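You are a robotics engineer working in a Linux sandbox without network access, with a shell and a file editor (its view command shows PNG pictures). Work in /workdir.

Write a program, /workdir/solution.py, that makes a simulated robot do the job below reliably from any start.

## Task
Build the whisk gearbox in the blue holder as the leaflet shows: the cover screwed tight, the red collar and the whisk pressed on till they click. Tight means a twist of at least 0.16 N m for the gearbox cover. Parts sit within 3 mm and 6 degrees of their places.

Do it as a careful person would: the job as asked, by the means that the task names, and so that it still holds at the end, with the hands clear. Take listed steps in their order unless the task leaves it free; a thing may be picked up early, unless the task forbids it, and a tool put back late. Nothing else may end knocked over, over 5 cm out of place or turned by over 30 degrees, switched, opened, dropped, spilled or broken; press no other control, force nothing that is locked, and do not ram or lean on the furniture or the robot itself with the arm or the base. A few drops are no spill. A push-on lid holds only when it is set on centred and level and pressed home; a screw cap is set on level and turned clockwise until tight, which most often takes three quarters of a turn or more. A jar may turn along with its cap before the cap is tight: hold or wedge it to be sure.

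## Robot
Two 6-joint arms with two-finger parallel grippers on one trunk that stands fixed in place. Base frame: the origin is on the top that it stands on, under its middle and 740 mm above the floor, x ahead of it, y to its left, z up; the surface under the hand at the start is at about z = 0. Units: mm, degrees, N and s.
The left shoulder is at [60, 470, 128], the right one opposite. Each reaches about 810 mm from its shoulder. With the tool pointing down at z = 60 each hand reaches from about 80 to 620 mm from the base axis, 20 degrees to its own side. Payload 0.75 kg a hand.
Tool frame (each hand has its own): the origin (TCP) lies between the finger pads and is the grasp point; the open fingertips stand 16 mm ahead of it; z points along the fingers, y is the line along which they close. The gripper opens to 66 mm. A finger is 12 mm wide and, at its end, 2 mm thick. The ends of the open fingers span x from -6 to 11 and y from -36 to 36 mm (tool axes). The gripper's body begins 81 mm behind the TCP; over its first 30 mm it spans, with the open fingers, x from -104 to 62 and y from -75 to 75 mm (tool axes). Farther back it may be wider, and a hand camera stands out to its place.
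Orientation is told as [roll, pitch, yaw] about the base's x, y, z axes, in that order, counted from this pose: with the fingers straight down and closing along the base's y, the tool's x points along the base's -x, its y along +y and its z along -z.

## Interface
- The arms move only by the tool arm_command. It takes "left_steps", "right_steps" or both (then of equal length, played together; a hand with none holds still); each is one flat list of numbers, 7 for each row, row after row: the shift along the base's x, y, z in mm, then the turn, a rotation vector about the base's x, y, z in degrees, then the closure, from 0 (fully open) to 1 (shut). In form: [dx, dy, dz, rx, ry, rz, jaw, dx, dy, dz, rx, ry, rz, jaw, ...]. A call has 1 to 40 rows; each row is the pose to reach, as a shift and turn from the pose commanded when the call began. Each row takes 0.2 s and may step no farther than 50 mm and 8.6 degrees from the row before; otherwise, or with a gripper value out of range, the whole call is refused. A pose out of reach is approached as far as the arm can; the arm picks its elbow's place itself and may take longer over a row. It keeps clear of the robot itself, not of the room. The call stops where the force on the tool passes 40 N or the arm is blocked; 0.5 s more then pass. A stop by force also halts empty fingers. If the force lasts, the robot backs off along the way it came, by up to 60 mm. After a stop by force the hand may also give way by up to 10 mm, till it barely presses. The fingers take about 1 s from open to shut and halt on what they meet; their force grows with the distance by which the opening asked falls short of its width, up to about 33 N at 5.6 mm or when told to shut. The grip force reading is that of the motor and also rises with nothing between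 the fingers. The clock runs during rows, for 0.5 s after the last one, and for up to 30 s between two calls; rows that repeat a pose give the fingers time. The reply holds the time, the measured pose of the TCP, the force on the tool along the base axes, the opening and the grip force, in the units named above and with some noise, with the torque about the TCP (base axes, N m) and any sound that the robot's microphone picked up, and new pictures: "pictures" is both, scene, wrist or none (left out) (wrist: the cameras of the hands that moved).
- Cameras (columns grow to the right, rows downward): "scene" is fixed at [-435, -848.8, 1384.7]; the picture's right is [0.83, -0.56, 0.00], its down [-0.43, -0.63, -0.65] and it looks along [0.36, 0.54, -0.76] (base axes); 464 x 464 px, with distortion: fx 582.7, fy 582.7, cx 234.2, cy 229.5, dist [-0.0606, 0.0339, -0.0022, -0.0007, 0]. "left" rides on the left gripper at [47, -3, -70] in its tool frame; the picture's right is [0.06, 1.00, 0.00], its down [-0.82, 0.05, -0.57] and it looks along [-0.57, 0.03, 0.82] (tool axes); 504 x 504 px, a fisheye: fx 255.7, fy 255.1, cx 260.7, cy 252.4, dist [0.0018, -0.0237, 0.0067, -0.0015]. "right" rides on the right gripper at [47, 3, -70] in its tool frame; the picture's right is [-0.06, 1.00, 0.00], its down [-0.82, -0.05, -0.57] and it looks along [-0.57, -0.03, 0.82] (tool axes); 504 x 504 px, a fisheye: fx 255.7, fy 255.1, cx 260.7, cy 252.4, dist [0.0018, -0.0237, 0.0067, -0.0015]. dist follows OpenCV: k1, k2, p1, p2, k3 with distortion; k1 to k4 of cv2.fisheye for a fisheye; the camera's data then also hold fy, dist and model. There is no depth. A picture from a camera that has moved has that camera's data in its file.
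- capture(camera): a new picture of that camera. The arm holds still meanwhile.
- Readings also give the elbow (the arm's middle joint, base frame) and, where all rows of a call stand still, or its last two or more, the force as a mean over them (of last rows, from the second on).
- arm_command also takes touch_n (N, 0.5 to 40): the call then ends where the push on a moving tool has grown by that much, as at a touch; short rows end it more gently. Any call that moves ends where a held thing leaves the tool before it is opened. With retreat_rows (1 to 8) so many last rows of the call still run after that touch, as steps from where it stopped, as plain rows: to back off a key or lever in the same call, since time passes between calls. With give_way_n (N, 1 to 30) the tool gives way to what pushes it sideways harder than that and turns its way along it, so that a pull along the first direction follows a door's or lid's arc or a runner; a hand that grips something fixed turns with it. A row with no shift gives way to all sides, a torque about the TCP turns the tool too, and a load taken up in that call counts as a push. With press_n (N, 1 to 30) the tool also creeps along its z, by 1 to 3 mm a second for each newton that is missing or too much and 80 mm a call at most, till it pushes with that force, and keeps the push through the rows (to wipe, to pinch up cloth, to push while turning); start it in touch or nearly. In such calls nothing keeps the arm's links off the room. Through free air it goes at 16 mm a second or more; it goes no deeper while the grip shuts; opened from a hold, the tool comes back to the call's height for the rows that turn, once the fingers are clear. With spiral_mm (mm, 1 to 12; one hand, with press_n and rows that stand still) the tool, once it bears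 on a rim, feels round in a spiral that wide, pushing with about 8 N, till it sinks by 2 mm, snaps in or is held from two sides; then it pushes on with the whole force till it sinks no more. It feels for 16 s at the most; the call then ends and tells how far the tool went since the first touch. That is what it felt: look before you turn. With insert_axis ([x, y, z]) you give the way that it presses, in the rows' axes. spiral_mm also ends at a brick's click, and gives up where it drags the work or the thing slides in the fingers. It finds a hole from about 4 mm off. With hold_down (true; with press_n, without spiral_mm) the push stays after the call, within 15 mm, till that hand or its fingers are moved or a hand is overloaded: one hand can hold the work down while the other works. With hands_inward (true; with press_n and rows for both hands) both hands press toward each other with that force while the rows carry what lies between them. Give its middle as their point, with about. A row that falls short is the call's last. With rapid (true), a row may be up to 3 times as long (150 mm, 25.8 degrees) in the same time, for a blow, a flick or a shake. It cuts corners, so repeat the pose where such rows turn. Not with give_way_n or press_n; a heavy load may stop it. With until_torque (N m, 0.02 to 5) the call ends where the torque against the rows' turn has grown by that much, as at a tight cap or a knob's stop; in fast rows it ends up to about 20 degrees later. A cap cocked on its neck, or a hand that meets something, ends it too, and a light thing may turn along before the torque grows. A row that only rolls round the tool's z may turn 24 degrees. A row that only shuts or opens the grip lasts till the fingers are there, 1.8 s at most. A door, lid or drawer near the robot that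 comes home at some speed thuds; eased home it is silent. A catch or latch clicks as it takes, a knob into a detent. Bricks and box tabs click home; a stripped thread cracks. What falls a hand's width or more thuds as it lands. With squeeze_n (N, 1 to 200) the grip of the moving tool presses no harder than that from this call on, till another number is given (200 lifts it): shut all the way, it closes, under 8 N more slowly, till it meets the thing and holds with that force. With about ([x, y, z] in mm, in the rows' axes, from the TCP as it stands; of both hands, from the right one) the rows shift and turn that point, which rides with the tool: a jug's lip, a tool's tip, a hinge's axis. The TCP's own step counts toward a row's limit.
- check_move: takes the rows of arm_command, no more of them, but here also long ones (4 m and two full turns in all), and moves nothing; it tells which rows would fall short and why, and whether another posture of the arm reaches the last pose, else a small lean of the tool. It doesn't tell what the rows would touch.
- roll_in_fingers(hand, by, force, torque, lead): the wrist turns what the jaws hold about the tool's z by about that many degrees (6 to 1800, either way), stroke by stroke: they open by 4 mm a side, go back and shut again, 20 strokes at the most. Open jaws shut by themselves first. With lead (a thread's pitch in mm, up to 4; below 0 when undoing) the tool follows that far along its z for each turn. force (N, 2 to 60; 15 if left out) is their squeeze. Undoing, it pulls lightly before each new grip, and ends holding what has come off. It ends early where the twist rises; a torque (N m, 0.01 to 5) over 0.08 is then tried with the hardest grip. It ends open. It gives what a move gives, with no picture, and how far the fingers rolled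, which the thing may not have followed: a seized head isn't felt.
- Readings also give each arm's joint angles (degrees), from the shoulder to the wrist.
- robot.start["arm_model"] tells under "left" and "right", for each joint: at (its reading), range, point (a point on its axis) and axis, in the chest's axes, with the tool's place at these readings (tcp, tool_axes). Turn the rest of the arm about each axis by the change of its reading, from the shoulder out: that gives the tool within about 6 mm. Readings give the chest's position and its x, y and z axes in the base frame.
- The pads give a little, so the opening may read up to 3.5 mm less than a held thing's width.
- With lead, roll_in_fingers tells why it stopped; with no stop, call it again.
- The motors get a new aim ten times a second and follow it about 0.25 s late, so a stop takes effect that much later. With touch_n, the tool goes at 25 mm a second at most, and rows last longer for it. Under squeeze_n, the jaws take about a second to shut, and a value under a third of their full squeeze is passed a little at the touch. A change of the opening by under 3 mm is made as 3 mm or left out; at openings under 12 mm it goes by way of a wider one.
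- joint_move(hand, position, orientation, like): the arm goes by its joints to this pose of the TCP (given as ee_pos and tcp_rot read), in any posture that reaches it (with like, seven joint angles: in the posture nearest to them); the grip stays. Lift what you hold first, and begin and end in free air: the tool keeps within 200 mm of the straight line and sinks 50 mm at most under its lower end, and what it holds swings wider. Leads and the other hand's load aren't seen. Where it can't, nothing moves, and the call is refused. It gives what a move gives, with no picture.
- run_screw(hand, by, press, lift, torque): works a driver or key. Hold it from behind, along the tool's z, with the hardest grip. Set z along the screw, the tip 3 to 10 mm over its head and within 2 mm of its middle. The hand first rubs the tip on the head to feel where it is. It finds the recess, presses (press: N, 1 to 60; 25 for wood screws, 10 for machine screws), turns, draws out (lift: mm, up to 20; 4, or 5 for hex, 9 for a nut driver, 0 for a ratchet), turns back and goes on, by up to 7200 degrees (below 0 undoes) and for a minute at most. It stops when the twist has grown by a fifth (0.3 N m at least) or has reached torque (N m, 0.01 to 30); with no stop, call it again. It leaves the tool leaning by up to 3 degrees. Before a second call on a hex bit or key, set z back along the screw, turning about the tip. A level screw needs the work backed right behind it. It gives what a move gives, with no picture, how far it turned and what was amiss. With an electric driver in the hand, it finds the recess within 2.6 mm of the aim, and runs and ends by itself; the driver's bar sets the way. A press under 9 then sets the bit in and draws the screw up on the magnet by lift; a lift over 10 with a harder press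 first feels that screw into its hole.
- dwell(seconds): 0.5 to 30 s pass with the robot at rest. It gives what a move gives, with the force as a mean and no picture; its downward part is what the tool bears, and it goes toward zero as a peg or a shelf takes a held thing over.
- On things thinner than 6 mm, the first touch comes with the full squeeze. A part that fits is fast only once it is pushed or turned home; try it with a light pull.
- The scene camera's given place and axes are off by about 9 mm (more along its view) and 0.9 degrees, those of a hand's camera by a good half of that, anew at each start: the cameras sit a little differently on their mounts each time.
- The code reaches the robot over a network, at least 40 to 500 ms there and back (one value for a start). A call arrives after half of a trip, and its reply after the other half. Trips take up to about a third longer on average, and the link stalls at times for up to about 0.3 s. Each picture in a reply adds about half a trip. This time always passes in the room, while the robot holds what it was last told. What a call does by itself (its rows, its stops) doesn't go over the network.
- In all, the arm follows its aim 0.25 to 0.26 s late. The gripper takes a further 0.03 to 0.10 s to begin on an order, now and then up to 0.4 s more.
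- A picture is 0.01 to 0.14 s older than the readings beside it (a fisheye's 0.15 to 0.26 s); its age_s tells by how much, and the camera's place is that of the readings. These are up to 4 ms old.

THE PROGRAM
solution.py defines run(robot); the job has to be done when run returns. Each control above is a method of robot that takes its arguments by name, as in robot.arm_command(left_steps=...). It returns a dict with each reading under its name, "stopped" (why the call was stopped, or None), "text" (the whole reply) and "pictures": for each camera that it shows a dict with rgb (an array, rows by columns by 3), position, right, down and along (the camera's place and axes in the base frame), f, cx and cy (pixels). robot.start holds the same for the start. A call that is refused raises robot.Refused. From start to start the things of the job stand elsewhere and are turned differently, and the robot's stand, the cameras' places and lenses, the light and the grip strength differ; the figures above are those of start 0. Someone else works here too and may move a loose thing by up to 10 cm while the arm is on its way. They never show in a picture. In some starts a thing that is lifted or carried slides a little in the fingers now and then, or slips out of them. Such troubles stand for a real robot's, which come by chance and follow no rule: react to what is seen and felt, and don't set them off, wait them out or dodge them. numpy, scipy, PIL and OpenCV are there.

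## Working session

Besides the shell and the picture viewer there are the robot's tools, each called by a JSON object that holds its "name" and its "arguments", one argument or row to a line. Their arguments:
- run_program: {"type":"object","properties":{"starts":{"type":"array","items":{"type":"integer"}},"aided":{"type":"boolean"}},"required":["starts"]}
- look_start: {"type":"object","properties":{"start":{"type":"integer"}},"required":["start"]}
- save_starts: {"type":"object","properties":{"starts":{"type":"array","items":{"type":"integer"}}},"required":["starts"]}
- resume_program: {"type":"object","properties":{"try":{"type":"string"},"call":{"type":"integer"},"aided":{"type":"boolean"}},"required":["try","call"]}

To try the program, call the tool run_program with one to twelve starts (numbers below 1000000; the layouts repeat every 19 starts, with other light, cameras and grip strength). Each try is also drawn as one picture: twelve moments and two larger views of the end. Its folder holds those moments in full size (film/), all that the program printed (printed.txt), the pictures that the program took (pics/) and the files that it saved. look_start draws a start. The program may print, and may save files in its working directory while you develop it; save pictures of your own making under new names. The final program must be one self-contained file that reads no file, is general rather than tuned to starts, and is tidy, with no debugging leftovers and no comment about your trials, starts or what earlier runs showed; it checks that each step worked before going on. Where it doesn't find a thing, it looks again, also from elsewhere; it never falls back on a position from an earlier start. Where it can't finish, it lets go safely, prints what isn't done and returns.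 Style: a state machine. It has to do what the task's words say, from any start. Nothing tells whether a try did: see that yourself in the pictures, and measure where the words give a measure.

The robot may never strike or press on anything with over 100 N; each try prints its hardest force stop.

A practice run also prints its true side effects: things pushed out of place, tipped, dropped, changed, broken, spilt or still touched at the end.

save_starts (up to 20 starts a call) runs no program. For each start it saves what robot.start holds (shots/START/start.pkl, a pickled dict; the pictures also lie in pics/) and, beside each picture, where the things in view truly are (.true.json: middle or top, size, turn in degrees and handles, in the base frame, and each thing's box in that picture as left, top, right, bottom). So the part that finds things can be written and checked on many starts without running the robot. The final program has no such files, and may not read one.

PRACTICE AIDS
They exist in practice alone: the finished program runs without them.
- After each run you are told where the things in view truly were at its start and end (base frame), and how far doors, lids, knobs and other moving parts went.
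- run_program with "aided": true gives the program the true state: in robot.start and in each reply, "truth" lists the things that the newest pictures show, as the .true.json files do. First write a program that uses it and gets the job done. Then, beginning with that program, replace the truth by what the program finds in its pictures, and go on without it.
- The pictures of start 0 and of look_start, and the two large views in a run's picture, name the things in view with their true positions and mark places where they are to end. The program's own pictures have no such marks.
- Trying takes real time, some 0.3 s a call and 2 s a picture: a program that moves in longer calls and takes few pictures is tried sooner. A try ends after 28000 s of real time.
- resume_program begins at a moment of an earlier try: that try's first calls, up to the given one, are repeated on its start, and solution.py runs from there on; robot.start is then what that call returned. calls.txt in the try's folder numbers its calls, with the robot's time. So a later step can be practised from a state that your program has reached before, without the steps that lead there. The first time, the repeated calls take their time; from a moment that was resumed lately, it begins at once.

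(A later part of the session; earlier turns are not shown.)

```bash
cd /workdir; cat src/10_geometry.py src/40_arm.py
```

```text
"""Builds the whisk gearbox in the blue holder, in the order of the leaflet.

The arms' readings are some millimetres and degrees off, so every picture of a hand camera is
also used to calibrate that arm against the fingers, the holder and the trays. Lengths are in
mm and angles in degrees.
"""
import collections
import copy
import functools
import itertools

import cv2
import numpy as np

RAD = np.pi / 180
X, Y, Z = np.eye(3)


def turn(vector):
    """The rotation matrix of a rotation vector."""
    return cv2.Rodrigues(np.asarray(vector, float) * RAD)[0]


def turn_vector(matrix):
    return cv2.Rodrigues(np.ascontiguousarray(matrix))[0].ravel() / RAD


def tool_axes(yaw, pitch=0.0, roll=0.0):
    """The tool's axes for an orientation as the robot tells it."""
    return turn(yaw * Z) @ turn(pitch * Y) @ turn(roll * X) @ np.diag([-1.0, 1.0, -1.0])


def unit(vector):
    return vector / (np.linalg.norm(vector, axis=-1, keepdims=True) + 1e-12)


def length(vector):
    return np.linalg.norm(vector, axis=-1)


def dot(a, b):
    return (a * b).sum(-1)


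def wrap(angle, period=360.0):
    return (angle + period / 2) % period - period / 2


def heading(vector):
    return np.arctan2(vector[..., 1], vector[..., 0]) / RAD


def towards(angle):
    """The level unit vector of a heading."""
    angle = np.asarray(angle, float) * RAD
    return np.stack([np.cos(angle), np.sin(angle), 0 * angle], -1)


def turn_onto(a, b):
    """The least rotation that takes unit vector a to unit vector b."""
    axis = np.cross(a, b)
    return turn(unit(axis) * np.arctan2(length(axis), a @ b) / RAD)


class Pose:
    """A place p with axes R; calling it carries points from its own frame to the outer one."""

    def __init__(self, p, axes=None):
        self.p = np.array(p, float)
        self.R = np.eye(3) if axes is None else axes

    def __call__(self, points):
        return np.asarray(points, float) @ self.R.T + self.p

    def __matmul__(self, other):
        return Pose(self(other.p), self.R @ other.R)

    def __add__(self, shift):
        return Pose(self.p + shift, self.R)

    def inverse(self):
        return Pose(-self.R.T @ self.p, self.R.T)

    def gap(self, other):
        """Shift and rotation vector from this pose to the other."""
        return np.r_[other.p - self.p, turn_vector(other.R @ self.R.T)]

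    def moved(self, gap):
        return Pose(self.p + gap[:3], turn(gap[3:]) @ self.R)

    def at_height(self, z):
        return Pose([self.p[0], self.p[1], z], self.R)


def is_upright(pose):
    return pose.R[2, 2] > 0.9


def spun(pose, angle):
    """The pose turned about its own z."""
    return Pose(pose.p, pose.R @ turn(angle * Z))


class Chain:
    """Kinematics of one arm."""

    JOINTS = [0, 1, 3, 4, 5, 6]

    def __init__(self, start, side):
        model = start['arm_model'][side]
        chest = Pose(start['chest position'], np.array(start['chest axes']).T)
        self.zero = np.array(model['at'])[self.JOINTS]
        self.limits = np.array(model['range'])[self.JOINTS]
        self.points = chest(np.array(model['point'])[self.JOINTS])
        self.axes = unit(np.array(model['axis'])[self.JOINTS] @ chest.R.T)
        self.tool = chest @ Pose(model['tcp'], turn(turn_vector(np.array(model['tool_axes']).T)))
        self.shoulder = self.points[1]

    def links(self, joints):
        """The tool's pose, and a point on each joint's axis with that axis."""
        rotation, shift, points, axes = np.eye(3), np.zeros(3), [], []
        for point, axis, angle in zip(self.points, self.axes, joints - self.zero):
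            points.append(rotation @ point + shift)
            axes.append(rotation @ axis)
            rotation = rotation @ turn(axis * angle)
            shift = points[-1] - rotation @ point
        return Pose(shift, rotation) @ self.tool, np.array(points), np.array(axes)

    def forward(self, joints):
        return self.links(joints)[0]

    def solve(self, goal, seed):
        """The joint angles nearest to the seed that reach the goal, or None."""
        joints = np.array(seed, float)
        for _ in range(20):
            pose, points, axes = self.links(joints)
            error = pose.gap(goal)
            if np.abs(error).max() < 0.01:
                return joints
            slope = np.vstack([np.cross(axes, pose.p - points).T * RAD, axes.T])
            step = np.linalg.solve(slope.T @ slope + 1e-4 * np.eye(6), slope.T @ error)
            joints += step * min(1.0, 25 / np.abs(step[:5]).max())
        return None

    def reach(self, goal):
        """The joint angles for the goal with the elbow up and the wrist bent its usual way, or None."""
        seed = self.zero.copy()
        seed[0] += self.axes[0][2] * wrap(heading(goal.p - self.shoulder) - heading(self.tool.p - self.shoulder))
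        joints = self.solve(goal, seed)
        if joints is None:
            return None
        if wrap(joints[4]) < 0:
            joints[3:] = joints[3] + 180, -joints[4], joints[5] + 180
        joints = wrap(joints)
        return joints if (joints > self.limits[:, 0] + 6).all() and (joints < self.limits[:, 1] - 6).all() else None

    def sweep(self, first, last, pace):
        """Poses on the way by the joints from first to last, about pace mm apart."""
        coarse = [self.forward(joints) for joints in np.linspace(first, last, 7)]
        gaps = np.array([a.gap(b) for a, b in zip(coarse, coarse[1:])])
        count = int(np.ceil(6 * max(length(gaps[:, :3]).max() / pace, length(gaps[:, 3:]).max() / 6.5, 1 / 6)))
        return [self.forward(joints) for joints in np.linspace(first, last, count + 1)[1:]]


class Obstacle:
    """An upright box with rounded edges that stands on the bench; it may lean along its x."""

    def __init__(self, pose, top, half=(0.0, 0.0), radius=0.0, lean=0.0):
        frame = pose.inverse()
        self.axes = np.array([frame.R[0] - lean * Z, frame.R[1], Z])
        self.origin, self.half, self.radius = np.r_[frame.p[:2], -top], half, radius


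class Obstacles:
    """Many obstacles at once."""

    def __init__(self, many):
        self.axes, self.origin, self.half, self.radius = (
            np.array([getattr(one, name) for one in many], np.float32) for name in ('axes', 'origin', 'half', 'radius'))

    def distances(self, points):
        """The distance of each point, in the columns, from each obstacle; it is below 0 inside."""
        x, y, z = np.moveaxis(self.axes @ np.reshape(points, (-1, 3)).T.astype(np.float32) + self.origin[..., None], 1, 0)
        x, y = np.abs(x) - self.half[:, :1], np.abs(y) - self.half[:, 1:]
        aside = np.sqrt(np.maximum(x, 0) ** 2 + np.maximum(y, 0) ** 2) + np.minimum(np.maximum(x, y), 0)
        return np.maximum(aside - self.radius[:, None], z)

    def clearances(self, points):
        """How far the points stay from each obstacle."""
        return self.distances(points).min(1)
# ---------------------------------------------------------------- arms

FINGERTIP = np.array([4.1, 0.0, 15.6])
FULL_OPENING = 66.0


class Trouble(Exception):
    """A step did not work out; it may be tried again."""


class OutOfReach(Trouble):
    """No arm can get to a place."""


def finger_outline(opening, sides=(0, 1)):
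    """Points on the fingers' inner (0) and outer (1) sides, in the tool frame."""
    z = np.r_[np.arange(16, -20, -4), np.arange(-24, -81, -8)]
    levels = [-81, -45, -15, 0, 16]
    rear, front, thickness = (np.interp(z, levels, sizes) for sizes in
                              ([-30, -23, -12.5, -7, -1], [30, 21, 15, 12, 9.3], [42, 33, 16, 9, 2.5]))
    return np.vstack([np.stack([x, finger * (opening / 2 + side * thickness), z], 1)
                      for finger in (1, -1) for x in (rear, (rear + front) / 2, front) for side in sides])


def hand_outline(opening):
    """Points on the fingers, the gripper's body, the camera and the wrist, in the tool frame."""
    body = np.stack(np.meshgrid(np.linspace(-104, 62, 9), np.linspace(-75, 75, 8), [-81, -125]), -1).reshape(-1, 3)
    camera = [[x, y, -60] for x in (42, 66) for y in (-20, 0, 20)]
    wrist = [Edges.circle(50, z, ANY, 10).points for z in (-160, -200, -240)]
    return np.vstack([finger_outline(min(opening, FULL_OPENING)), body, camera, *wrist])


class Arm:
    """Moves one hand to true poses, allowing for the arm's errors and its joints' friction."""

    MOST_ROWS, MOST_INWARD_SWING, CRUISE = 40, 75.0, 85.0
    DEGREES_PER_NM = np.array([0.15, 0.15, 0.15, 0.3, 0.2, 0.5])

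    def __init__(self, robot, side, bench):
        self.robot, self.side, self.bench = robot, side, bench
        self.chain = Chain(robot.start, side)
        self.sign = np.sign(self.chain.shoulder[1])
        self.home = Pose([240, 300 * self.sign, 200], tool_axes(-20 * self.sign))
        self.asked_opening = FULL_OPENING
        self.load = None
        self.read(robot.start)
        self.aims = self.idle_aims()
        self.eye = Eye(bench.belief, self.chain, self.picture, self.chain.forward(self.joints))
        self.eye.fit_fingers(self.picture, self.opening)

    def read(self, reply):
        self.reply, self.picture = reply, (reply.get('pictures') or {}).get(self.side)
        told = Pose(self.reading('ee_pos'), tool_axes(*self.reading('tcp_rot')[::-1]))
        rounded = self.reading('joint angles')[Chain.JOINTS]
        exact = self.chain.solve(told, rounded)
        self.joints = exact if exact is not None and np.abs(exact - rounded).max() < 0.5 else rounded
        self.opening = float(self.reading('opening'))
        self.bench.clicked |= 'snap' in str(reply.get('heard'))

    def reading(self, name):
        return np.array(self.reply[f'{self.side}_{name}'], float)

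    @property
    def true_joints(self):
        return self.joints + self.eye.bias(self.joints)

    @property
    def tool(self):
        return self.chain.forward(self.true_joints)

    def give(self, pose):
        """How far each joint's aim lies from it to bear the weight, and how far it must lead to overcome friction."""
        reach = length((pose.p - self.chain.shoulder)[:2])
        return (np.array([0, -0.0019 * reach, 0, 0, 0, 0]),
                np.array([0.12, max(0.25, 0.0026 * reach - 0.4), 0.37, 0.16, 0.22, 0.14]))

    def idle_aims(self):
        return self.joints + self.give(self.chain.forward(self.joints))[0]

    def line(self, goal, pace, start=None):
        """Poses along the straight way to the goal, at most pace mm apart."""
        start = start or self.tool
        gap = start.gap(goal)
        count = int(np.ceil(max(length(gap[:3]) / pace, length(gap[3:]) / 5, 1)))
        return [start.moved(gap * k / count) for k in range(1, count + 1)]

    def bend(self, joints):
        """How far each joint's aim must lead for the fingertips to push down with one newton."""
        tool, points, axes = self.chain.links(joints)
        return self.DEGREES_PER_NM * dot(axes, np.cross(tool(FINGERTIP) - points, -Z)) / 1000

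    def rows(self, poses, push=0.0):
        """The rows that take the tool through these poses, with the joints' aims and their readings in the last.

        push: the downward force that builds up on the way.
        """
        joints, true, origin, rows = self.joints, self.true_joints, self.chain.forward(self.aims), []
        lead = self.aims - joints - self.give(origin)[0]
        for pose, force in zip(poses, np.minimum(np.linspace(0, 1.4 * push, len(poses)), push)):
            true = self.chain.solve(pose, true)
            if true is None:
                raise Trouble('a place is out of reach')
            following = true - self.eye.bias(true - self.eye.bias(joints))
            sag, play = self.give(pose)
            sag = sag + force * self.bend(true)
            lead = np.clip(np.clip(lead, -play, play) + 12 * (following - joints), -play, play)
            joints = following
            row = np.r_[origin.gap(self.chain.forward(joints + sag + lead)), 1 - self.asked_opening / FULL_OPENING]
            if rows and length(row[3:6] - rows[-1][3:6]) > 180:
                row[3:6] -= 360 * unit(row[3:6])
            rows.append(row)
        count = int(max(length(rows[0][:3]) / 45, length(rows[0][3:6]) / 8)) + 1
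        easing = [np.r_[rows[0][:6] * k / count, rows[0][6]] for k in range(1, count)]
        return np.array(easing + rows), joints + sag + lead, joints

    def steps(self, rows):
        return {f'{self.side}_steps': [float(value) for value in np.ravel(rows)]}

    def follow(self, poses, look=False, rest=1, contact=False, push=0.0, **options):
        """Plays the poses, one a row; with contact, the hand may end pressed against something."""
        rows, aims, expected = self.rows(poses + poses[-1:] * (rest + look), push)
        if len(rows) > self.MOST_ROWS and len(poses) > 1:
            self.follow(poses[:len(poses) // 2], False, 0, contact, push, **options)
            if not self.reply['stopped']:
                self.follow(poses[len(poses) // 2:], look, rest, contact, push, **options)
            return
        self.read(self.robot.arm_command(**self.steps(rows), pictures='wrist' if look else 'none', **options))
        error, stopped = self.joints - expected, self.reply['stopped']
        self.aims = aims if contact else aims + 0.4 * error / max(1.0, np.abs(error).max())
        if not stopped and ('out of reach' in self.reply['text'] or (np.abs(error).max() > 5 and not contact)):
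            stopped = 'the arm falls short'
        if stopped:
            self.aims = self.idle_aims()
            if 'left the tool' in stopped and self.load is None and not contact:
                self.move(poses[-1], 5, look=look)
            elif 'until_torque' not in options or 'torque' not in stopped:
                raise Trouble(stopped)

    def move(self, goal, pace=30.0, **options):
        self.follow(self.line(goal, pace), **options)

    def settle(self, goal, tolerance, pace=4.0):
        """Moves to the goal and corrects till it is within the tolerance along the tool's axes."""
        for count in range(7):
            self.move(goal, pace)
            miss = np.abs((goal.p - self.tool.p) @ goal.R)
            if (miss < np.multiply(tolerance, 1 + 0.1 * count)).all():
                return
            if count and miss.max() > 6:
                break
        raise Trouble('something is in the way of the hand')

    def stand(self, look=False, **options):
        """A call whose rows stand still."""
        row = [0, 0, 0, 0, 0, 0, 1 - self.asked_opening / FULL_OPENING]
        self.read(self.robot.arm_command(**self.steps([row] * 3), pictures='wrist' if look else 'none', **options))

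    def set_opening(self, opening, squeeze=200, look=False):
        """Works the fingers while the hand stands still."""
        self.asked_opening = min(opening, FULL_OPENING)
        self.stand(look, squeeze_n=squeeze)

    def look(self, afresh=False):
        """The hand camera's view from where the arm stands; afresh, the fixtures are sought all over it."""
        picture, self.picture = self.picture or self.robot.capture(camera=self.side)['pictures'][self.side], None
        view = self.eye.view(picture, self.joints, self.opening)
        self.bench.learn(view, afresh, self.load)
        return view

    def awkwardness(self, pose, rise=0.0, twist=0.0):
        """How ill the pose, and one as much higher as rise, suit the arm; twist is the wrist's roll wished for."""
        joints = self.chain.reach(pose + rise * Z)
        low = self.chain.reach(pose) if rise and joints is not None else joints
        if low is None:
            return np.inf
        swing = joints[0] - self.eye.bias(joints)[0] - self.MOST_INWARD_SWING
        elbow, wrist = joints[2], min(joints[4], low[4])
        if swing > 0 or elbow < 18 or wrist < 15 or abs(joints[3] - low[3]) > 90:
            return np.inf
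        return np.square(np.maximum([(45 - elbow) / 10, (35 - wrist) / 8, swing + 2, abs(joints[5] - twist) / 70], 0)).sum()

    def route(self, goal, obstacles):
        """Poses that go up, across as low as is safe, and down to the goal."""
        start, best, least = self.tool, None, np.inf
        outline = hand_outline(max(self.opening, self.asked_opening))
        outline = outline if self.load is None else np.vstack([outline, self.load])
        for detour in ([], [self.home]):
            for height in np.arange(min(start.p[2], goal.p[2]), 300, 15):
                up, *others = (pose.at_height(max(height, pose.p[2])) for pose in (start, *detour, goal))
                joints = [self.chain.solve(up, self.true_joints)] + [self.chain.reach(pose) for pose in others]
                if any(angles is None for angles in joints) or height / 2 > least:
                    break
                across = [pose for ends in zip(joints, joints[1:]) for pose in self.chain.sweep(*ends, 30)]
                points = np.array([pose(outline) for pose in [up] + across])
                room = obstacles.clearances(points)
                low = max(0.0, self.CRUISE - points[..., 2].min(1).max()) * (length((goal.p - start.p)[:2]) > 60)
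                cost = np.square(np.maximum(0, 25 - room)).sum() + height / 2 + 2 * low + 100 * len(detour)
                if room.min() > 2 and cost < least:
                    best, least = self.line(up, 15) + across + self.line(goal, 15, across[-1]), cost
        return best

    def can_follow(self, poses):
        """Whether the robot expects to get through these poses."""
        rows = self.rows(poses)[0]
        rows = rows[::-(len(rows) // self.MOST_ROWS + 1)][::-1]
        return 'fall short' not in self.robot.check_move(**self.steps(rows))['text']

    def travel(self, goal, obstacles, onward=(), **options):
        """Goes to the goal if there is a way there and on through the onward poses; tells whether it did."""
        poses = self.route(goal, obstacles)
        if poses is None or not self.can_follow(poses + list(onward)):
            return False
        self.follow(poses, **options)
        return True
```

```bash
cd /workdir; cat src/20_camera.py src/30_calibration.py
```

```text
# ---------------------------------------------------------------- pictures and edges

BRIGHT = np.array([1.0, 1.0, 1.0]) / 3
RED = np.array([1.0, -0.5, -0.5])
GREEN = np.array([-0.5, 1.0, -0.5])
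BLUE = np.array([-0.5, -0.5, 1.0])
ANY = np.zeros(3)
BENCH = np.array([112.5, 150.0, 131.5])

# Corners of a finger's outline in the tool frame, y counted from half the opening.
FINGER_OUTLINE = np.array([[14.79, 15.85, -15], [9.21, 0.16, 16], [-1.02, -0.04, 15.23], [-21.27, 5.72, -40]])
FINGER_ROOT = np.array([[-29, 7, -62], [-29, 70, -62], [30, 70, -55], [21, 33, -45]])


class Edges:
    """Points on edges, each with its tangent and the colour by which its left side stands out."""

    def __init__(self, points, tangents, colour):
        self.points, self.tangents = points, tangents
        self.colour = np.broadcast_to(colour, points.shape)

    @staticmethod
    def circle(radius, z, colour, count=48, centre=(0.0, 0.0)):
        angles = (np.arange(count) + 0.5) * 360 / count
        return Edges(radius * towards(angles) + [centre[0], centre[1], z], towards(angles + 90), colour)

    @staticmethod
    def line(start, end, colour, count, trim=0.0):
        start, end = np.array(start, float), np.array(end, float)
        along = unit(end - start)
        steps = np.linspace(trim, length(end - start) - trim, count)
        return Edges(start + steps[:, None] * along, np.tile(along, (count, 1)), colour)

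    @staticmethod
    def rectangle(half_x, half_y, z, colour, count, trim):
        corners = np.array([[1, -1, 1], [1, 1, 1], [-1, 1, 1], [-1, -1, 1]]) * [half_x, half_y, z]
        return Edges.join(*(Edges.line(corners[k - 1], corners[k], colour, count, trim) for k in range(4)))

    @staticmethod
    def join(*many):
        return Edges(*(np.vstack([getattr(e, name) for e in many]) for name in ('points', 'tangents', 'colour')))

    def __getitem__(self, chosen):
        return Edges(self.points[chosen], self.tangents[chosen], self.colour[chosen])

    def __len__(self):
        return len(self.points)

    def placed(self, pose):
        return Edges(pose(self.points), self.tangents @ pose.R.T, self.colour)

    def wall_seen(self, eye):
        """The sine of the angle under which the wall below each edge point is seen; below 0 it is hidden."""
        return dot(np.cross(self.tangents, Z), unit(eye - self.points))


def behind_cylinder(points, eye, centre, radius, top):
    """Which points an upright cylinder hides from the eye."""
    way = eye - points
    flat, offset = way[:, :2], points[:, :2] - centre[:2]
    limit = np.clip((top - points[:, 2]) / np.maximum(way[:, 2], 1e-6), 0, 1)
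    nearest = np.clip(-dot(offset, flat) / (dot(flat, flat) + 1e-9), 0, limit)
    return (length(offset + flat * nearest[:, None]) < radius) & (limit > 0)


def tint(rgb):
    """Colour without its brightness: each channel's logarithm less their mean."""
    logarithm = np.log(rgb.astype(np.float32) + 8)
    return logarithm - logarithm.mean(-1, keepdims=True)


def greenness(rgb):
    """1 on the bare bench, falling to 0 on anything that is not green."""
    shade, bench = tint(rgb), tint(BENCH)
    return np.clip(((shade[..., 1:2] - shade[..., ::2]) / (bench[1] - bench[::2])).min(-1), 0, 1)


def white_balance(rgb):
    """The gains that give the bench in a picture its standard colour."""
    colours = cv2.blur(rgb, (5, 5)).reshape(-1, 3).astype(np.float32)
    bench = colours[(greenness(colours) > 0.2) & (colours[:, 1] > 70) & (colours[:, 1] > 1.1 * colours[:, 0])]
    return BENCH / np.median(bench, 0) if len(bench) > 5000 else np.ones(3)


class View:
    """One picture of a hand camera, with the camera's pose as far as it is known."""

    def __init__(self, picture, pose, gains):
        self.pose = pose
        self.rgb = (picture['rgb'] * gains).astype(np.float32)
        self.rgb *= white_balance(self.rgb)[1]
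        self.smooth = cv2.GaussianBlur(self.rgb, (0, 0), 0.6)
        self.focal = np.array([picture['f'], picture['fy']])
        self.centre = np.array([picture['cx'], picture['cy']])
        self.lens = np.r_[picture['dist'][::-1], 1.0]
        rows, columns = np.mgrid[:self.rgb.shape[0], :self.rgb.shape[1]]
        inside = np.hypot(columns - self.centre[0], rows - self.centre[1]) < 1.07 * self.focal[0]
        inside &= rows < self.centre[1] + 0.72 * self.focal[1]
        self.clear = cv2.erode(inside.astype(np.uint8), np.ones((5, 5)), borderValue=0)

    def project(self, points):
        local = (points - self.pose.p) @ self.pose.R
        radius = length(local[..., :2]) + 1e-9
        angle = np.minimum(np.arctan2(radius, local[..., 2]), 1.4)
        scale = angle * np.polyval(self.lens, angle ** 2) / radius
        return local[..., :2] * scale[..., None] * self.focal + self.centre

    def rays(self, pixels):
        offset = (np.asarray(pixels, float) - self.centre) / self.focal
        angle = radius = length(offset) + 1e-9
        for _ in range(8):
            angle = radius / np.polyval(self.lens, angle ** 2)
        local = np.concatenate([offset * (np.sin(angle) / radius)[..., None], np.cos(angle)[..., None]], -1)
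        return local @ self.pose.R.T

    def showing(self, image):
        """This view with another image in place of its picture."""
        other = copy.copy(self)
        other.smooth = image.astype(np.float32)
        return other

    def blurred(self, blur):
        return self.showing(cv2.GaussianBlur(self.rgb, (0, 0), blur))

    def without(self, *hulls):
        """This view with what these hulls hide left out."""
        other = copy.copy(self)
        other.clear = self.clear.copy()
        for hull in hulls:
            other.cover(hull, 2)
        return other

    def cover(self, points, margin=4):
        """Marks the hull of these points as blocking the view."""
        hull = cv2.convexHull(np.round(self.project(points)).astype(np.int32))
        cv2.fillConvexPoly(self.clear, hull, 0)
        cv2.polylines(self.clear, [hull], True, 0, 2 * margin)

    def is_clear(self, pixels):
        index = np.clip(np.round(pixels).astype(int), 0, np.array(self.clear.shape[::-1]) - 1)
        return self.clear[index[..., 1], index[..., 0]] > 0

    def colours(self, pixels):
        return cv2.remap(self.smooth, pixels.astype(np.float32), None, cv2.INTER_LINEAR, borderMode=cv2.BORDER_REPLICATE)

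    def crossing(self, edges):
        """Each edge point's pixel, the way across its edge there, and how fast it goes that way as it moves."""
        pixels = self.project(edges.points)
        across = unit(self.project(edges.points + 0.05 * edges.tangents) - pixels)[:, ::-1] * [-1, 1]
        slope = np.stack([dot(self.project(edges.points + 0.05 * axis) - pixels, across) for axis in (X, Y, Z)], 1)
        return pixels, across, slope / 0.05

    def match(self, edges, reach, least=8.0):
        """Seeks each edge point across its edge, up to reach pixels away.

        Gives the distance to what was found in pixels, the slope as from crossing, and which points were found.
        """
        pixels, across, slope = self.crossing(edges)
        along = across[:, ::-1] * [1, -1]
        steps = np.arange(-reach - 1.5, reach + 1.51, 0.5)
        track = pixels[:, None] + steps[:, None] * across[:, None]
        profile = sum(self.colours(track + side * along[:, None]) for side in (-1, 0, 1)) / 3
        change, steps = profile[:, :-4] - profile[:, 4:], steps[2:-2]
        strength = np.where(edges.colour.any(1)[:, None], dot(change, edges.colour[:, None]), length(change) / 1.7)
        peaks = (strength[:, 1:-1] >= strength[:, :-2]) & (strength[:, 1:-1] > strength[:, 2:])
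        score = np.where(peaks, strength[:, 1:-1] * np.exp(-0.5 * (steps[1:-1] / reach) ** 2), 0)
        best = score.argmax(1) + 1
        before, peak, after = (strength[np.arange(len(best)), best + k] for k in (-1, 0, 1))
        distance = steps[best] + 0.25 * (before - after) / np.minimum(before - 2 * peak + after, -1e-6)
        found = (score.max(1) > 0) & (peak > least)
        return np.where(found, distance, 0.0), slope, found

    def contrast(self, edges, offsets):
        """How well the edges show when shifted by each of the offsets, from -1 to 1."""
        along = 1.5 * self.crossing(edges)[1][:, ::-1] * [1, -1]
        across, pixels = along[:, ::-1] * [-1, 1], self.project(edges.points + offsets[:, None])
        change, drift = (self.colours(pixels - way) - self.colours(pixels + way) for way in (across, along))
        strength = np.where(edges.colour.any(1), dot(change, edges.colour), length(change) - 1.5 * length(drift))
        clear = self.is_clear(pixels)
        return (np.tanh(strength / 25) * clear).sum(1) / np.maximum(clear.sum(1), len(edges) / 2)

    def visible(self, edges):
        return edges[self.is_clear(self.project(edges.points))]


def edge_weights(distance, found, reach):
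    """Weights of edge matches: wary while the search is wide, and deaf to outliers."""
    noise = max(0.5, reach / 4)
    return found / noise ** 2 / (1 + (distance / noise) ** 2)
# ---------------------------------------------------------------- fixtures and calibration

class Fixture:
    """A thing that stays in its place and whose edges show where a camera is.

    looks: how it looks from above, as boxes (kind of colour, half x, half y), each painted over the last.
    """

    def __init__(self, belief, half, top, colour, looks):
        self.belief, self.half, self.top, self.looks = belief, np.array(half), top, looks
        self.rim = Edges.rectangle(*half, top, colour, 20, 7)
        self.slot = belief.allot([100.0, 100.0, 100.0])
        self.known = False

    @property
    def pose(self):
        x, y, yaw = self.belief.mean[self.slot]
        return Pose([x, y, 0], turn(yaw * Z))

    def put(self, pose):
        self.belief.reset(self.slot, [*pose.p[:2], heading(pose.R[:, 0])], [40.0, 40.0, 10.0])
        self.known = True

    def covers(self, points, margin=0.0):
        return self.known & (np.abs(self.pose.inverse()(points)[..., :2]) < self.half + margin).all(-1)


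class Box(Fixture):
    """A tray, or the block for the whisk; floor is the height at which things lie on it."""

    def __init__(self, belief, half, top, floor, colour, looks):
        super().__init__(belief, half, top, colour, looks)
        self.floor, self.colour = floor, colour

    def coarse(self, view):
        """The view in which to seek the edges from afar: only what stands out from the bench shows."""
        return view.showing(-60 * greenness(view.smooth)[..., None] * self.colour / (self.colour @ self.colour))

    def edges(self, eye):
        rim = self.rim.placed(self.pose)
        return rim[(rim.wall_seen(eye) < 0) & (length(rim.points - eye) < 460)]

    def obstacles(self):
        if self.floor == self.top:
            return [Obstacle(self.pose, self.top, self.half)]
        return [Obstacle(self.pose + self.pose.R[:, axis] * side * (self.half[axis] - 3), self.top,
                         np.where(np.arange(2) == axis, 4, self.half)) for axis in (0, 1) for side in (1, -1)]


class Holder(Fixture):
    """The blue block on its plate, with the gear base; built holds the radius and top of what stands on that."""

    PLATE, PLATE_TOP = np.array([37.5, 61.45]), 6.0
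    DRUM_RADIUS, DRUM_TOP = 25.65, 36.0
    PINS = 12.6 * towards([0, 120, 240])
    SCREWS = np.array([[x, y, 6.0] for x in (-27, 27) for y in (-54, 54)])

    def __init__(self, belief):
        looks = [('bare', 66, 52), (None, 50, 70), ('blue', 33, 41), (None, 32, 32), ('dark', 15, 15)]
        super().__init__(belief, (38.1, 45.95), 20.0, BLUE, looks)
        self.floor = self.top
        plate = Edges.rectangle(*self.PLATE, self.PLATE_TOP, RED + BRIGHT, 16, 3)
        self.plate = plate[np.abs(plate.points[:, 1]) > self.half[1] + 3]
        drum = Edges.circle(self.DRUM_RADIUS, self.DRUM_TOP, -BLUE - BRIGHT)
        self.drum = drum[np.abs(wrap(heading(drum.points), 120)) > 22]
        self.built = []

    def obstacles(self):
        return [Obstacle(self.pose, self.top, self.half), Obstacle(self.pose, self.PLATE_TOP, self.PLATE),
                Obstacle(self.pose, 27, radius=30), Obstacle(self.pose, self.DRUM_TOP, radius=self.DRUM_RADIUS),
                *(Obstacle(Pose(self.pose(pin)), 46, radius=2) for pin in self.PINS)]

    def coarse(self, view):
        """The view in which to seek the edges from afar: light and shade are taken out."""
        return view.showing(100 * tint(view.smooth))

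    def edges(self, eye):
        eye = self.pose.inverse()(eye)
        plate = self.plate[self.plate.wall_seen(eye) < 0.15]
        past_block = plate.points + (eye - plate.points) * (self.top - self.PLATE_TOP) / (eye[2] - self.PLATE_TOP)
        plate = plate[np.abs(past_block[:, 1]) > self.half[1] + 2]
        edges = Edges.join(self.rim[self.rim.wall_seen(eye) < 0.01], plate)
        edges = edges[~behind_cylinder(edges.points, eye, np.zeros(3), 30.5, 27.0)]
        edges = edges[~behind_cylinder(edges.points, eye, np.zeros(3), self.DRUM_RADIUS + 1.5, self.DRUM_TOP + 3)]
        edges = Edges.join(edges, self.drum[self.drum.wall_seen(eye) < -0.15])
        for radius, top in self.built:
            edges = edges[~behind_cylinder(edges.points, eye, np.zeros(3), radius + 1.5, top)]
        return edges.placed(self.pose)


class Belief:
    """A Gaussian estimate of the arms' errors, the cameras' mounts and the fixtures' places."""

    def __init__(self):
        self.mean, self.spread = np.zeros(0), np.zeros((0, 0))

    def allot(self, deviations):
        slot = slice(len(self.mean), len(self.mean) + len(deviations))
        self.mean = np.pad(self.mean, (0, len(deviations)))
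        self.spread = np.pad(self.spread, (0, len(deviations)))
        self.reset(slot, 0.0, deviations)
        return slot

    def reset(self, slot, mean, deviations):
        self.fade(slot, 0.0, deviations)
        self.mean[slot] = mean

    def saved(self):
        return self.mean.copy(), self.spread.copy()

    def restore(self, saved):
        self.mean, self.spread = saved[0].copy(), saved[1].copy()

    def loosen(self, slot, deviations):
        self.spread[slot, slot] += np.diag(np.square(deviations))

    def fade(self, slot, kept, deviations):
        """Lets these values drift back towards zero, keeping a share of what was known."""
        self.mean[slot] *= kept
        self.spread[slot, :] *= kept
        self.spread[:, slot] *= kept
        self.spread[slot, slot] += np.diag(np.square(deviations)) * (1 - kept ** 2)

    def update(self, measure, reaches):
        """Takes in one picture; measure(reach) gives slopes, distances and weights at the present mean."""
        start, knowledge = self.mean.copy(), np.linalg.inv(self.spread)
        for reach in reaches:
            slope, distance, weight = measure(reach)
            total = knowledge + slope.T @ (slope * weight[:, None])
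            self.mean += np.linalg.solve(total, slope.T @ (weight * distance) - knowledge @ (self.mean - start))
        self.spread = np.linalg.inv(total)


class Eye:
    """An arm's hand camera, and what its pictures have told about that arm's errors."""

    WANDER = np.array([0.08, 0.2, 0.2, 0.25, 0.25, 0.2])

    def __init__(self, belief, chain, picture, tool):
        self.belief, self.chain = belief, chain
        self.offset = belief.allot([2.5] * 6)
        self.wander = belief.allot(self.WANDER)
        self.mount = belief.allot([6.0] * 3 + [0.5] * 3)
        axes = np.array([picture['right'], picture['down'], picture['along']]).T
        self.told_mount = tool.inverse() @ Pose(picture['position'], turn(turn_vector(axes)))
        self.gains = white_balance(picture['rgb'])
        self.last_joints = np.zeros(6)

    def memory(self, joints):
        """The share of the error seen in the last picture that still holds at these joint angles."""
        return np.exp(-length(joints - self.last_joints) / 60)

    def bias(self, joints):
        """True joint angles less read ones."""
        return self.belief.mean[self.offset] + self.memory(joints) * self.belief.mean[self.wander]

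    def in_tool(self):
        return self.told_mount.moved(self.belief.mean[self.mount])

    def fit_fingers(self, picture, opening):
        """Finds the camera's place on the hand from the outline of the empty fingers."""
        view, outline = View(picture, self.in_tool(), self.gains), []
        for side in (1, -1):
            corners = ((FINGER_OUTLINE + opening / 2 * Y) * [1, side, 1])
            for start, end, count in zip(corners, corners[1:], (14, 5, 20)):
                ends = (start, end)[::side]
                outline.append(Edges.line(*ends, -BRIGHT, count, 0.1 * length(end - start)))
        outline = Edges.join(*outline)

        def measure(reach):
            view.pose = self.in_tool()
            distance, slope, found = view.match(outline, reach, 15)
            slopes = np.zeros((len(outline), len(self.belief.mean)))
            slopes[:, self.mount] = -np.hstack([slope, np.cross(outline.points - view.pose.p, slope) * RAD])
            return slopes, distance, edge_weights(distance, found, reach)

        self.belief.update(measure, (25, 20, 15, 10, 6, 4, 3, 2, 2))

    def place(self, view):
        """Gives the view the pose that is now believed."""
        view.tool = self.chain.forward(view.joints + self.bias(view.joints))
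        view.pose = view.tool @ self.in_tool()

    def view(self, picture, joints, opening):
        view = View(picture, self.in_tool(), self.gains)
        finger = np.vstack([FINGER_OUTLINE, FINGER_ROOT]) + opening / 2 * Y
        finger = np.linspace(finger, np.roll(finger, 1, 0), 5).reshape(-1, 3)
        for side in (1, -1):
            view.cover(finger * [1, side, 1])
        view.eye, view.joints, view.matched = self, joints, {}
        self.place(view)
        return view

    def learn(self, view, fixtures, hints, load):
        """Fits the fixtures in a view, leaving out those that do not fit.

        hints: roughly the pixels of some fixtures' rims; load: points in the tool frame that hide them.
        """
        self.belief.fade(self.wander, 0.95 * self.memory(view.joints), self.WANDER)
        self.last_joints = view.joints
        fixtures, before, free = list(fixtures), self.belief.saved(), view.clear.copy()
        if load is not None:
            view.cover(view.tool(load))
        coarse = {fixture: fixture.coarse(view) for fixture in fixtures}

        def measure(reach):
            tool, points, axes = self.chain.links(view.joints + self.bias(view.joints))
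            view.pose = tool @ self.in_tool()
            by_joint = np.vstack([np.cross(axes, view.pose.p - points).T * RAD, axes.T])
            rows, view.matched = [(np.zeros((0, len(self.belief.mean))), np.zeros(0), np.zeros(0))], {}
            for fixture in fixtures:
                edges = view.visible(fixture.edges(view.pose.p))
                if reach > 15 and fixture in hints:
                    edges = fixture.rim.placed(fixture.pose)
                    pixels, across, slope = view.crossing(edges)
                    distance, found = dot(hints[fixture] - pixels, across), np.ones(len(edges), bool)
                elif reach <= 15 and len(edges) >= 12:
                    coarse[fixture].pose = view.pose
                    distance, slope, found = (coarse[fixture] if reach > 3 else view).match(edges, reach)
                else:
                    continue
                by_camera = -np.hstack([slope, np.cross(edges.points - view.pose.p, slope) * RAD])
                slopes = np.zeros((len(edges), len(self.belief.mean)))
                slopes[:, self.offset] = slopes[:, self.wander] = by_camera @ by_joint
                slopes[:, self.mount] = by_camera @ np.kron(np.eye(2), tool.R)
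                slopes[:, fixture.slot] = np.c_[slope[:, :2], np.cross(edges.points - fixture.pose.p, slope)[:, 2] * RAD]
                rows.append((slopes, distance, edge_weights(distance, found, reach)))
                view.matched[fixture] = (found & (np.abs(distance) < 1)).mean(), len(edges)
            return tuple(np.concatenate(column) for column in zip(*rows))

        while True:
            self.belief.update(measure, (40, 30, 20, 15, 10, 6, 4, 3, 2, 2)[0 if hints else 4:])
            worst = min(view.matched, key=view.matched.get, default=None)
            if worst is None or view.matched[worst][0] > 0.6:
                break
            fixtures.remove(worst)
            self.belief.restore(before)
        view.clear = free
        self.place(view)
```

```bash
cd /workdir; cat dev/trace.py dev/hook.py dev/replay.py dev/build.sh dev/y1.py dev/load.py dev/ed.py dev/sm.py dev/grab.py dev/t_size.py; ls src
```

```text
import time, types
def _key(o): return '%.2f_%.1f_%.1f' % (o['clock'], o['left_ee_pos'][0], o['right_ee_pos'][0])
class _P(pickle.Pickler):
    def persistent_id(s, o):
        if isinstance(o, Logged): return ('robot',)
        if isinstance(o, Part): return ('part', PARTS.index(o))
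        if isinstance(o, type) and globals().get(o.__name__) is o: return ('class', o.__name__)
        if isinstance(o, types.MethodType) and isinstance(o.__self__, Build): return ('method', o.__name__)
class _U(pickle.Unpickler):
    def persistent_load(s, k):
        return s.robot if k[0] == 'robot' else PARTS[k[1]] if k[0] == 'part' else globals()[k[1]] if k[0] == 'class' else k[1]
def load_state(path, robot):
    u = _U(open(path, 'rb')); u.robot = robot; return u.load()
def said(a): return ' | '.join(l for l in a.reply['text'].split('\n') if not l.startswith(('stops so', 'left_', 'right_', 'chest', 'right joints allow', 'left joints', 'right joints', 'clock', 'truth')))[:300]
def truth_of(robot, name, near):
    c = [t for t in robot.truth if t['name'] == name]
    if not c: return None
    return min(c, key=lambda t: length(np.array(t['centre'][:2]) - near[:2]))
SEEN = []
def tell(b, robot, name):
    a = b.arm; s = f'{robot.n:4d} t{robot.last["clock"]:6.1f} {name:10s}'; seen = ' '.join(SEEN); SEEN.clear()
    if name in ('next_step', 'complete'): return
    if b.thing is None or name in ('search', 'survey', 'finish'):
        return note(s, [(t.part.name[:7], t.pose.p.round().astype(int).tolist()) for t in b.bench.loose] if name in ('search', 'survey') else '')
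    part = b.bench.built[-1].part if name in ('screw', 'press', 'reach_top', 'reach_cover') else b.part
    s += f' {part.name[:12]:12s} {a.side[0]} op{a.opening:5.1f} F{a.reading("force")}'
    if name in ('approach', 'close_in', 'grasp', 'put_down', 'carry', 'reach_top', 'reach_cover'): s += f' lean{np.degrees(np.arccos(-a.tool.R[2, 2])):.0f}'
    if name in ('approach', 'close_in', 'put_down'): s += f' at{b.thing.pose.p}' + ('' if is_upright(b.thing.pose) else f' lying{heading(b.thing.pose.R[:, 2]):.0f}')
    if name == 'grasp': s += f' held{b.held.p}' + ('' if b.direct else ' INDIRECT')
    if name in ('carry', 'aim', 'land', 'push_in', 'lift_again'):
        s += f' miss{b.miss()} held{b.held.p} tilt{np.degrees(np.arccos(min(1, (a.tool @ b.held).R[2, 2]))):.1f}'
    if name == 'screw': s += f' turned{b.turned}'
    t = truth_of(robot, part.name, a.tool.p) if robot.truth else None
    if t: s += f' TRUE{[int(c) for c in t["centre"]]} z{int(t["foot_top_z"][0])} tilt{t["tilt"]} yaw{int(t["yaw"])}'
    note(s, seen, said(a) if name in ('land', 'press', 'screw', 'push_in') else '')
def _spy_on(cls, name, show):
    plain = getattr(cls, name)
    def spied(self, *a, **k):
        o = plain(self, *a, **k); SEEN.append(show(o, self, *a)); return o
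    setattr(cls, name, spied)
_spy_on(Bench, 'confirm', lambda o, s, t, v, *a: f'presence{t.shape.presence(v, t.pose):.2f}')
_spy_on(Bench, 'sight_built', lambda o, s, t, v: f'{t.part.name[:4]}{s.holder.pose.R.T @ (o[0].p - t.pose.p)}fit{o[1]:.2f}')
_spy_on(Bench, 'showing', lambda o, *a: f'showing{o:.2f}')
def run(robot):
    robot = Logged(robot); os.makedirs('/tmp/states', exist_ok=True)
    if robot.start['clock'] > 0:
        off = lambda f: np.abs((np.array(os.path.basename(f)[:-4].split('_'), float) - np.array(_key(robot.start).split('_'), float)) * [10, 1, 1]).sum()
        path = min(glob.glob('/tmp/states/*.pkl'), key=off); assert off(path) < 1.5, 'no state saved here'
        name, b = load_state(path, robot); state = getattr(b, name)
    else:
        b = Build(robot); state = b.survey
    b = globals().get('on_start', lambda b: b)(b)
    while state:
        name = state.__name__
        for path in (f'/tmp/states/{_key(robot.last)}.pkl', f'state_{robot.n}.pkl'):
            if robot.n and not os.path.exists(path):
                with open(path, 'wb') as f: _P(f).dump((name, b))
        t0 = time.process_time()
        try:
            state = state(); tell(b, robot, name)
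        except (Trouble, robot.Refused) as trouble:
            note(robot.n, 'TROUBLE in', name, trouble, *SEEN); SEEN.clear()
            try: state = b.recover(trouble)
            except Exception: note(traceback.format_exc()); return
        except Exception: note(traceback.format_exc()); return
        if time.process_time() - t0 > 8: note('     cpu', round(time.process_time() - t0))
        if globals().get('stop_at', lambda b, s: False)(b, state): return note('stopped as planned', robot.n)
_follow = Arm.follow
def _traced_follow(self, poses, *a, **k):
    _follow(self, poses, *a, **k); self.last_error = poses[-1].gap(self.tool)
    with open('moves.txt', 'a') as f: print(self.robot.n, self.side[0], len(poses), 'goal', poses[-1].p, 'err', self.last_error, 'F', self.reading('force'), 'op', self.opening, 'q', self.joints, {k: v for k, v in k.items() if k in ('push', 'contact')} or '', said(self)[:80], file=f)
Arm.follow = _traced_follow

# ================= development hooks
import sys, os, pickle, glob, json, traceback
np.set_printoptions(precision=1, suppress=True, linewidth=200)
OUT = open('out.txt', 'w', buffering=1)
def note(*a): print(*a, file=OUT)
class Logged:
    def __init__(s, robot):
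        s.r = robot; s.start = robot.start; s.Refused = robot.Refused; s.n = 0; s.f = open('log.pkl', 'wb'); s.truth = {}; s.last = robot.start
        s.dump(('start', {}, robot.start))
    def dump(s, x): pickle.dump(x, s.f); s.f.flush()
    def __getattr__(s, name):
        fn = getattr(s.r, name)
        def call(**k):
            try: o = fn(**k)
            except s.Refused as e:
                s.n += 1; s.dump((name, k, {'refused': str(e)})); note('REFUSED', name, e); raise
            s.n += 1; s.dump((name, k, o))
            if 'clock' in o and 'left_ee_pos' in o: s.last = o
            if o.get('truth'): s.truth = o['truth']
            return o
        return call
def start_number(): return int(os.path.basename(os.getcwd()).split('start')[1].split('_')[0])
def layout_truth():
    T = {}
    for f in sorted(glob.glob(f'/workdir/shots/{start_number() % 19}/pics/*.true.json')):
        for t in json.load(open(f))['things']:
            if all(length(np.array(t['centre']) - u['centre']) > 5 for u in T.get(t['name'], [])): T.setdefault(t['name'], []).append(t)
    return T
from load import *
import load, io, contextlib
G=load.__dict__
class Done(BaseException): pass
class Fake:
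    class Refused(Exception): pass
    def __init__(s,L,i=0,stop=None): s.L=L; s.start=L[0][2]; s.n=i; s.stop=stop or len(L)-1; s.truth={}; s.last=L[i][2]
    def __getattr__(s,name):
        if name.startswith('__'): raise AttributeError(name)
        def call(**k):
            s.n+=1
            if s.n>s.stop: raise Done()
            n,_,o=s.L[s.n]
            if n!=name: print('diverged at',s.n,n,name); raise Done()
            if 'refused' in o: raise s.Refused(o['refused'])
            if o.get('truth'): s.truth=o['truth']
            if 'left_ee_pos' in o: s.last=o
            return o
        return call
os.makedirs('/tmp/rp',exist_ok=True); _c=os.getcwd(); os.chdir('/tmp/rp')
for _f in ('hook','trace'): exec(compile(open(f'/workdir/dev/{_f}.py').read(),_f,'exec'),G)
os.chdir(_c); G['note']=print; np.set_printoptions(precision=1)
VIEWS={}
_look=Arm.look
def _spy(self,*a,**k):
    v=_look(self,*a,**k); VIEWS[self.robot.n]=v; return v
Arm.look=_spy
def restore(run,n,stop=None):
    "the Build at call n of the run, on a fake robot; and its next state"
    R=Fake(readlog(run),n,stop); name,b=G['load_state'](f'/workdir/runs/{run}/state_{n}.pkl',R); return b,getattr(b,name)
def play(run,n,stop=None,states=99,quiet=False):
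    b,state=restore(run,n,stop)
    try:
        for _ in range(states):
            name=state.__name__; state=state()
            if not quiet: G['tell'](b,b.robot,name)
            if not state: break
    except Done: pass
    except Trouble as t: print('trouble',t)
    return b
def zoom(v,p,half=60,sc=4,pts=(),flip=True):
    im=draw(v,pts,sc=sc,r=14); c=np.clip(v.project(np.asarray(p,float)).astype(int),half,504-half)
    im=im[(c[1]-half)*sc:(c[1]+half)*sc,(c[0]-half)*sc:(c[0]+half)*sc]; return np.ascontiguousarray(im[::-1,::-1] if flip else im)
#!/bin/bash
# build.sh [extra dev files...] : src/*.py + hooks + extras -> solution.py
cd /workdir; python - "$@" <<'PY'
import sys,glob
parts=[open(f).read().strip('\n') for f in sorted(glob.glob('src/*.py'))]
if len(sys.argv)>1: parts+=[open('dev/'+f+'.py').read().strip('\n') for f in ['hook']+sys.argv[1:]]
open('solution.py','w').write('\n\n\n'.join(parts)+'\n')
PY
python -m py_compile solution.py && wc -l solution.py
def on_start(b):
    return b
import glob,sys,pickle,os,json
sys.path.insert(0,'/workdir/dev')
for _f in sorted(glob.glob('/workdir/src/*.py')): exec(compile(open(_f).read(),_f,'exec'),globals())
from sheet import sheet
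np.set_printoptions(precision=2,suppress=True,linewidth=200)
def u8(a): return np.clip(a,0,255).astype(np.uint8)
def draw(v,P,col=(255,255,0),sc=1,im=None,r=12):
    im=cv2.resize(u8(v.rgb),None,fx=sc,fy=sc,interpolation=cv2.INTER_CUBIC) if im is None else im
    if len(P):
        for u in v.project(np.asarray(P,float)): cv2.circle(im,tuple(int(k) for k in np.round(((u+.5)*sc-.5)*16)),r,col,-1,cv2.LINE_AA,4)
    return im
def rect(v,c,u,w,half,res,step=5,gamma=1):
    "rectified picture of the plane through c with axes u (right), w (up)"
    g=np.arange(-half,half,res); B,A=np.meshgrid(-g,g,indexing='ij')
    uv=v.project(np.array(c,float)+A[...,None]*u+B[...,None]*w).astype(np.float32)
    im=cv2.remap(u8(v.rgb),uv[...,0],uv[...,1],cv2.INTER_CUBIC); im=(255*(im/255.)**gamma).astype(np.uint8)
    if step:
        for x in np.arange(-(half//step)*step,half-res,step):
            k=int(round((x+half)/res)); col=(0,255,255) if x else (255,0,0); im[k,::6]=col; im[::6,k]=col
    return im
def readlog(run):
    f=open(f'/workdir/runs/{run}/log.pkl','rb'); L=[]
    while True:
        try: L.append(pickle.load(f))
        except EOFError: return L
def told(s,h): return Pose(s[h+'_ee_pos'],tool_axes(*s[h+'_tcp_rot'][::-1]))
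def joints_of(C,s,h): 
    q=np.array(s[h+'_joint angles'])[Chain.JOINTS]; e=C.solve(told(s,h),q); return q if e is None else e
def torques(C,s,h,q):
    p,P,A=C.links(q); return np.cross(A,(p.p-P)/1000)@np.array(s[h+'_force'])+A@np.array(s[h+'_wrist_torque'])
def sub(p,*pairs):
    p='/workdir/'+p; s=open(p).read()
    for a,b in pairs:
        assert s.count(a)==1,(p,s.count(a),a); s=s.replace(a,b)
    open(p,'w').write(s)
"compact story of each try of a run: per part the states, as letters"
import sys,glob,re
for d in sorted(glob.glob(f'/workdir/runs/{sys.argv[1]}*'),key=lambda d:int(d.split('start')[1].split('_')[0])):
    out=[];cur=None;cpu=0
    for l in open(d+'/out.txt'):
        w=l.split()
        if not w: continue
        if w[0]=='cpu': cpu+=int(w[1]); continue
        if 'TROUBLE' in l: out.append(f'[{w[0]} {w[3]}: {" ".join(w[4:])[:34]}]'); continue
        if 'Error' in l: out.append('!!'+l.strip()[:80]); continue
        m=re.match(r'\s*(\d+) t\s*([\d.]+) (\w+)\s*(\S+ \S+)?',l)
        if not m: continue
        n,t,s,p=m.groups()
        if s=='approach' and p!=cur: cur=p; out.append(f' {p.split()[0][:2]}{p.split()[1][:2]}@{n}:')
        if s=='release': cur=None
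        out.append({'approach':'','close_in':'','push_in':'i','grasp':'g','carry':'','aim':'','land':'L','lift_again':'^','release':'.','search':'S','put_down':'P','back_off':'b','screw':'s','reach_cover':'R','reach_top':'T','press':'p','survey':'','finish':'F'}.get(s,s))
    print(d.split('/')[-1],''.join(out)[:int(sys.argv[2]) if len(sys.argv)>2 else 700],'cpu',cpu)
"grab.py RUN.. : caches, per grasp, the close_in view and the in-hand views with the true axial error -> /tmp/grab.pkl"
import sys; sys.path.insert(0,'/workdir/dev')
from replay import *
import re
G['tell']=lambda *a:None
out=[]
def pack(v): return dict(rgb=v.rgb.astype(np.float16),focal=v.focal,centre=v.centre,lens=v.lens,clear=v.clear,pose=(v.pose.p,v.pose.R),tool=(v.tool.p,v.tool.R),matched=sorted(m[1] for m in v.matched.values()))
for d in sorted(sum([glob.glob(f'/workdir/runs/{r}') for r in sys.argv[2:]],[])):
    run=os.path.basename(d); L=readlog(run); lines=[l for l in open(d+'/out.txt') if re.match(r'\s*\d+ t',l)][:400]
    for i,l in enumerate(lines):
        if l.split()[2+(l.split()[1]=='t')]!='close_in' or i+3>=len(lines): continue
        names=[re.match(r'\s*(\d+) t\s*[\d.]+ (\w+)',k).groups() for k in lines[i-1:i+4]]
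        if [n for _,n in names[2:]]!=['grasp','carry','aim']: continue
        try:
            R=Fake(L,int(names[0][0])); name,b=G['load_state'](f'{d}/state_{names[0][0]}.pkl',R)
            if name!='close_in': continue
            b.close_in(); rec=dict(run=run,part=PARTS.index(b.part),n=R.n,close=pack(VIEWS[R.n]),thing=(b.thing.pose.p,b.thing.pose.R))
            R=Fake(L,int(names[1][0])); name,b=G['load_state'](f'{d}/state_{names[1][0]}.pkl',R); b.grasp(); rec['grasp']=pack(VIEWS[R.n]); p=b.arm.tool.inverse()@b.thing.pose; rec['guess']=(p.p,p.R)
            R=Fake(L,int(names[3][0])); name,b=G['load_state'](f'{d}/state_{names[3][0]}.pkl',R)
            rec['before']=(b.held.p,b.held.R); v=b.arm.look(); b.measure_hold(v,.3); t=G['truth_of'](type('R',(),dict(truth=L[R.n][2]['truth'])),b.part.name,b.arm.tool.p)
            rec.update(hand=pack(v),held=(b.held.p,b.held.R),err=t['foot_top_z'][0]-(v.tool@b.held).p[2]); out.append(rec)
        except (Done,Trouble,TypeError) as e: print(run,names,repr(e))
pickle.dump(out,open(sys.argv[1],'wb')); print(len(out))
import sys; sys.path.insert(0,'/workdir/dev')
from load import *
def unpack(d):
    v=View.__new__(View); v.rgb=d['rgb'].astype(np.float32); v.smooth=cv2.GaussianBlur(v.rgb,(0,0),.6); v.focal,v.centre,v.lens,v.clear=d['focal'],d['centre'],d['lens'],d['clear']; v.pose=Pose(*d['pose']); v.tool=Pose(*d['tool']); return v
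RECS=sum([pickle.load(open(f,'rb')) for f in sorted(glob.glob('/tmp/grab*.pkl'))],[])
def free(shape,v,pose,off=0):
    sight=unit(v.pose.p-pose(shape.face[2]*Z)); p=pose+sight*off/sight[2]
    for _ in range(3): p=shape.locate(v,p,(1,1,9))[0]
    return p.p[2]-pose.p[2]
if __name__=='__main__':
  for k,part in enumerate(PARTS[:-1]):
    rows=[]
    for r in RECS:
        if r['part']!=k: continue
        v,h=unpack(r['close']),unpack(r['hand'])
        rows.append((r['err'],free(part.shape,v,Pose(*r['thing'])),free(part.shape,h,h.tool@Pose(*r['held'])),sum(r['close']['matched'])))
    a=np.array(rows); print(part.name,len(a),'err',a[:,0].mean().round(1),a[:,0].std().round(1),'| close-err',(a[:,1]-a[:,0]).mean().round(1),(a[:,1]-a[:,0]).std().round(1),'| hand-err',(a[:,2]-a[:,0]).mean().round(1),(a[:,2]-a[:,0]).std().round(1))
    if len(a)<14: print(a.T.round(1))
10_geometry.py
20_camera.py
30_calibration.py
40_arm.py
45_map.py
50_parts.py
55_kit.py
60_bench.py
70_build.py
```

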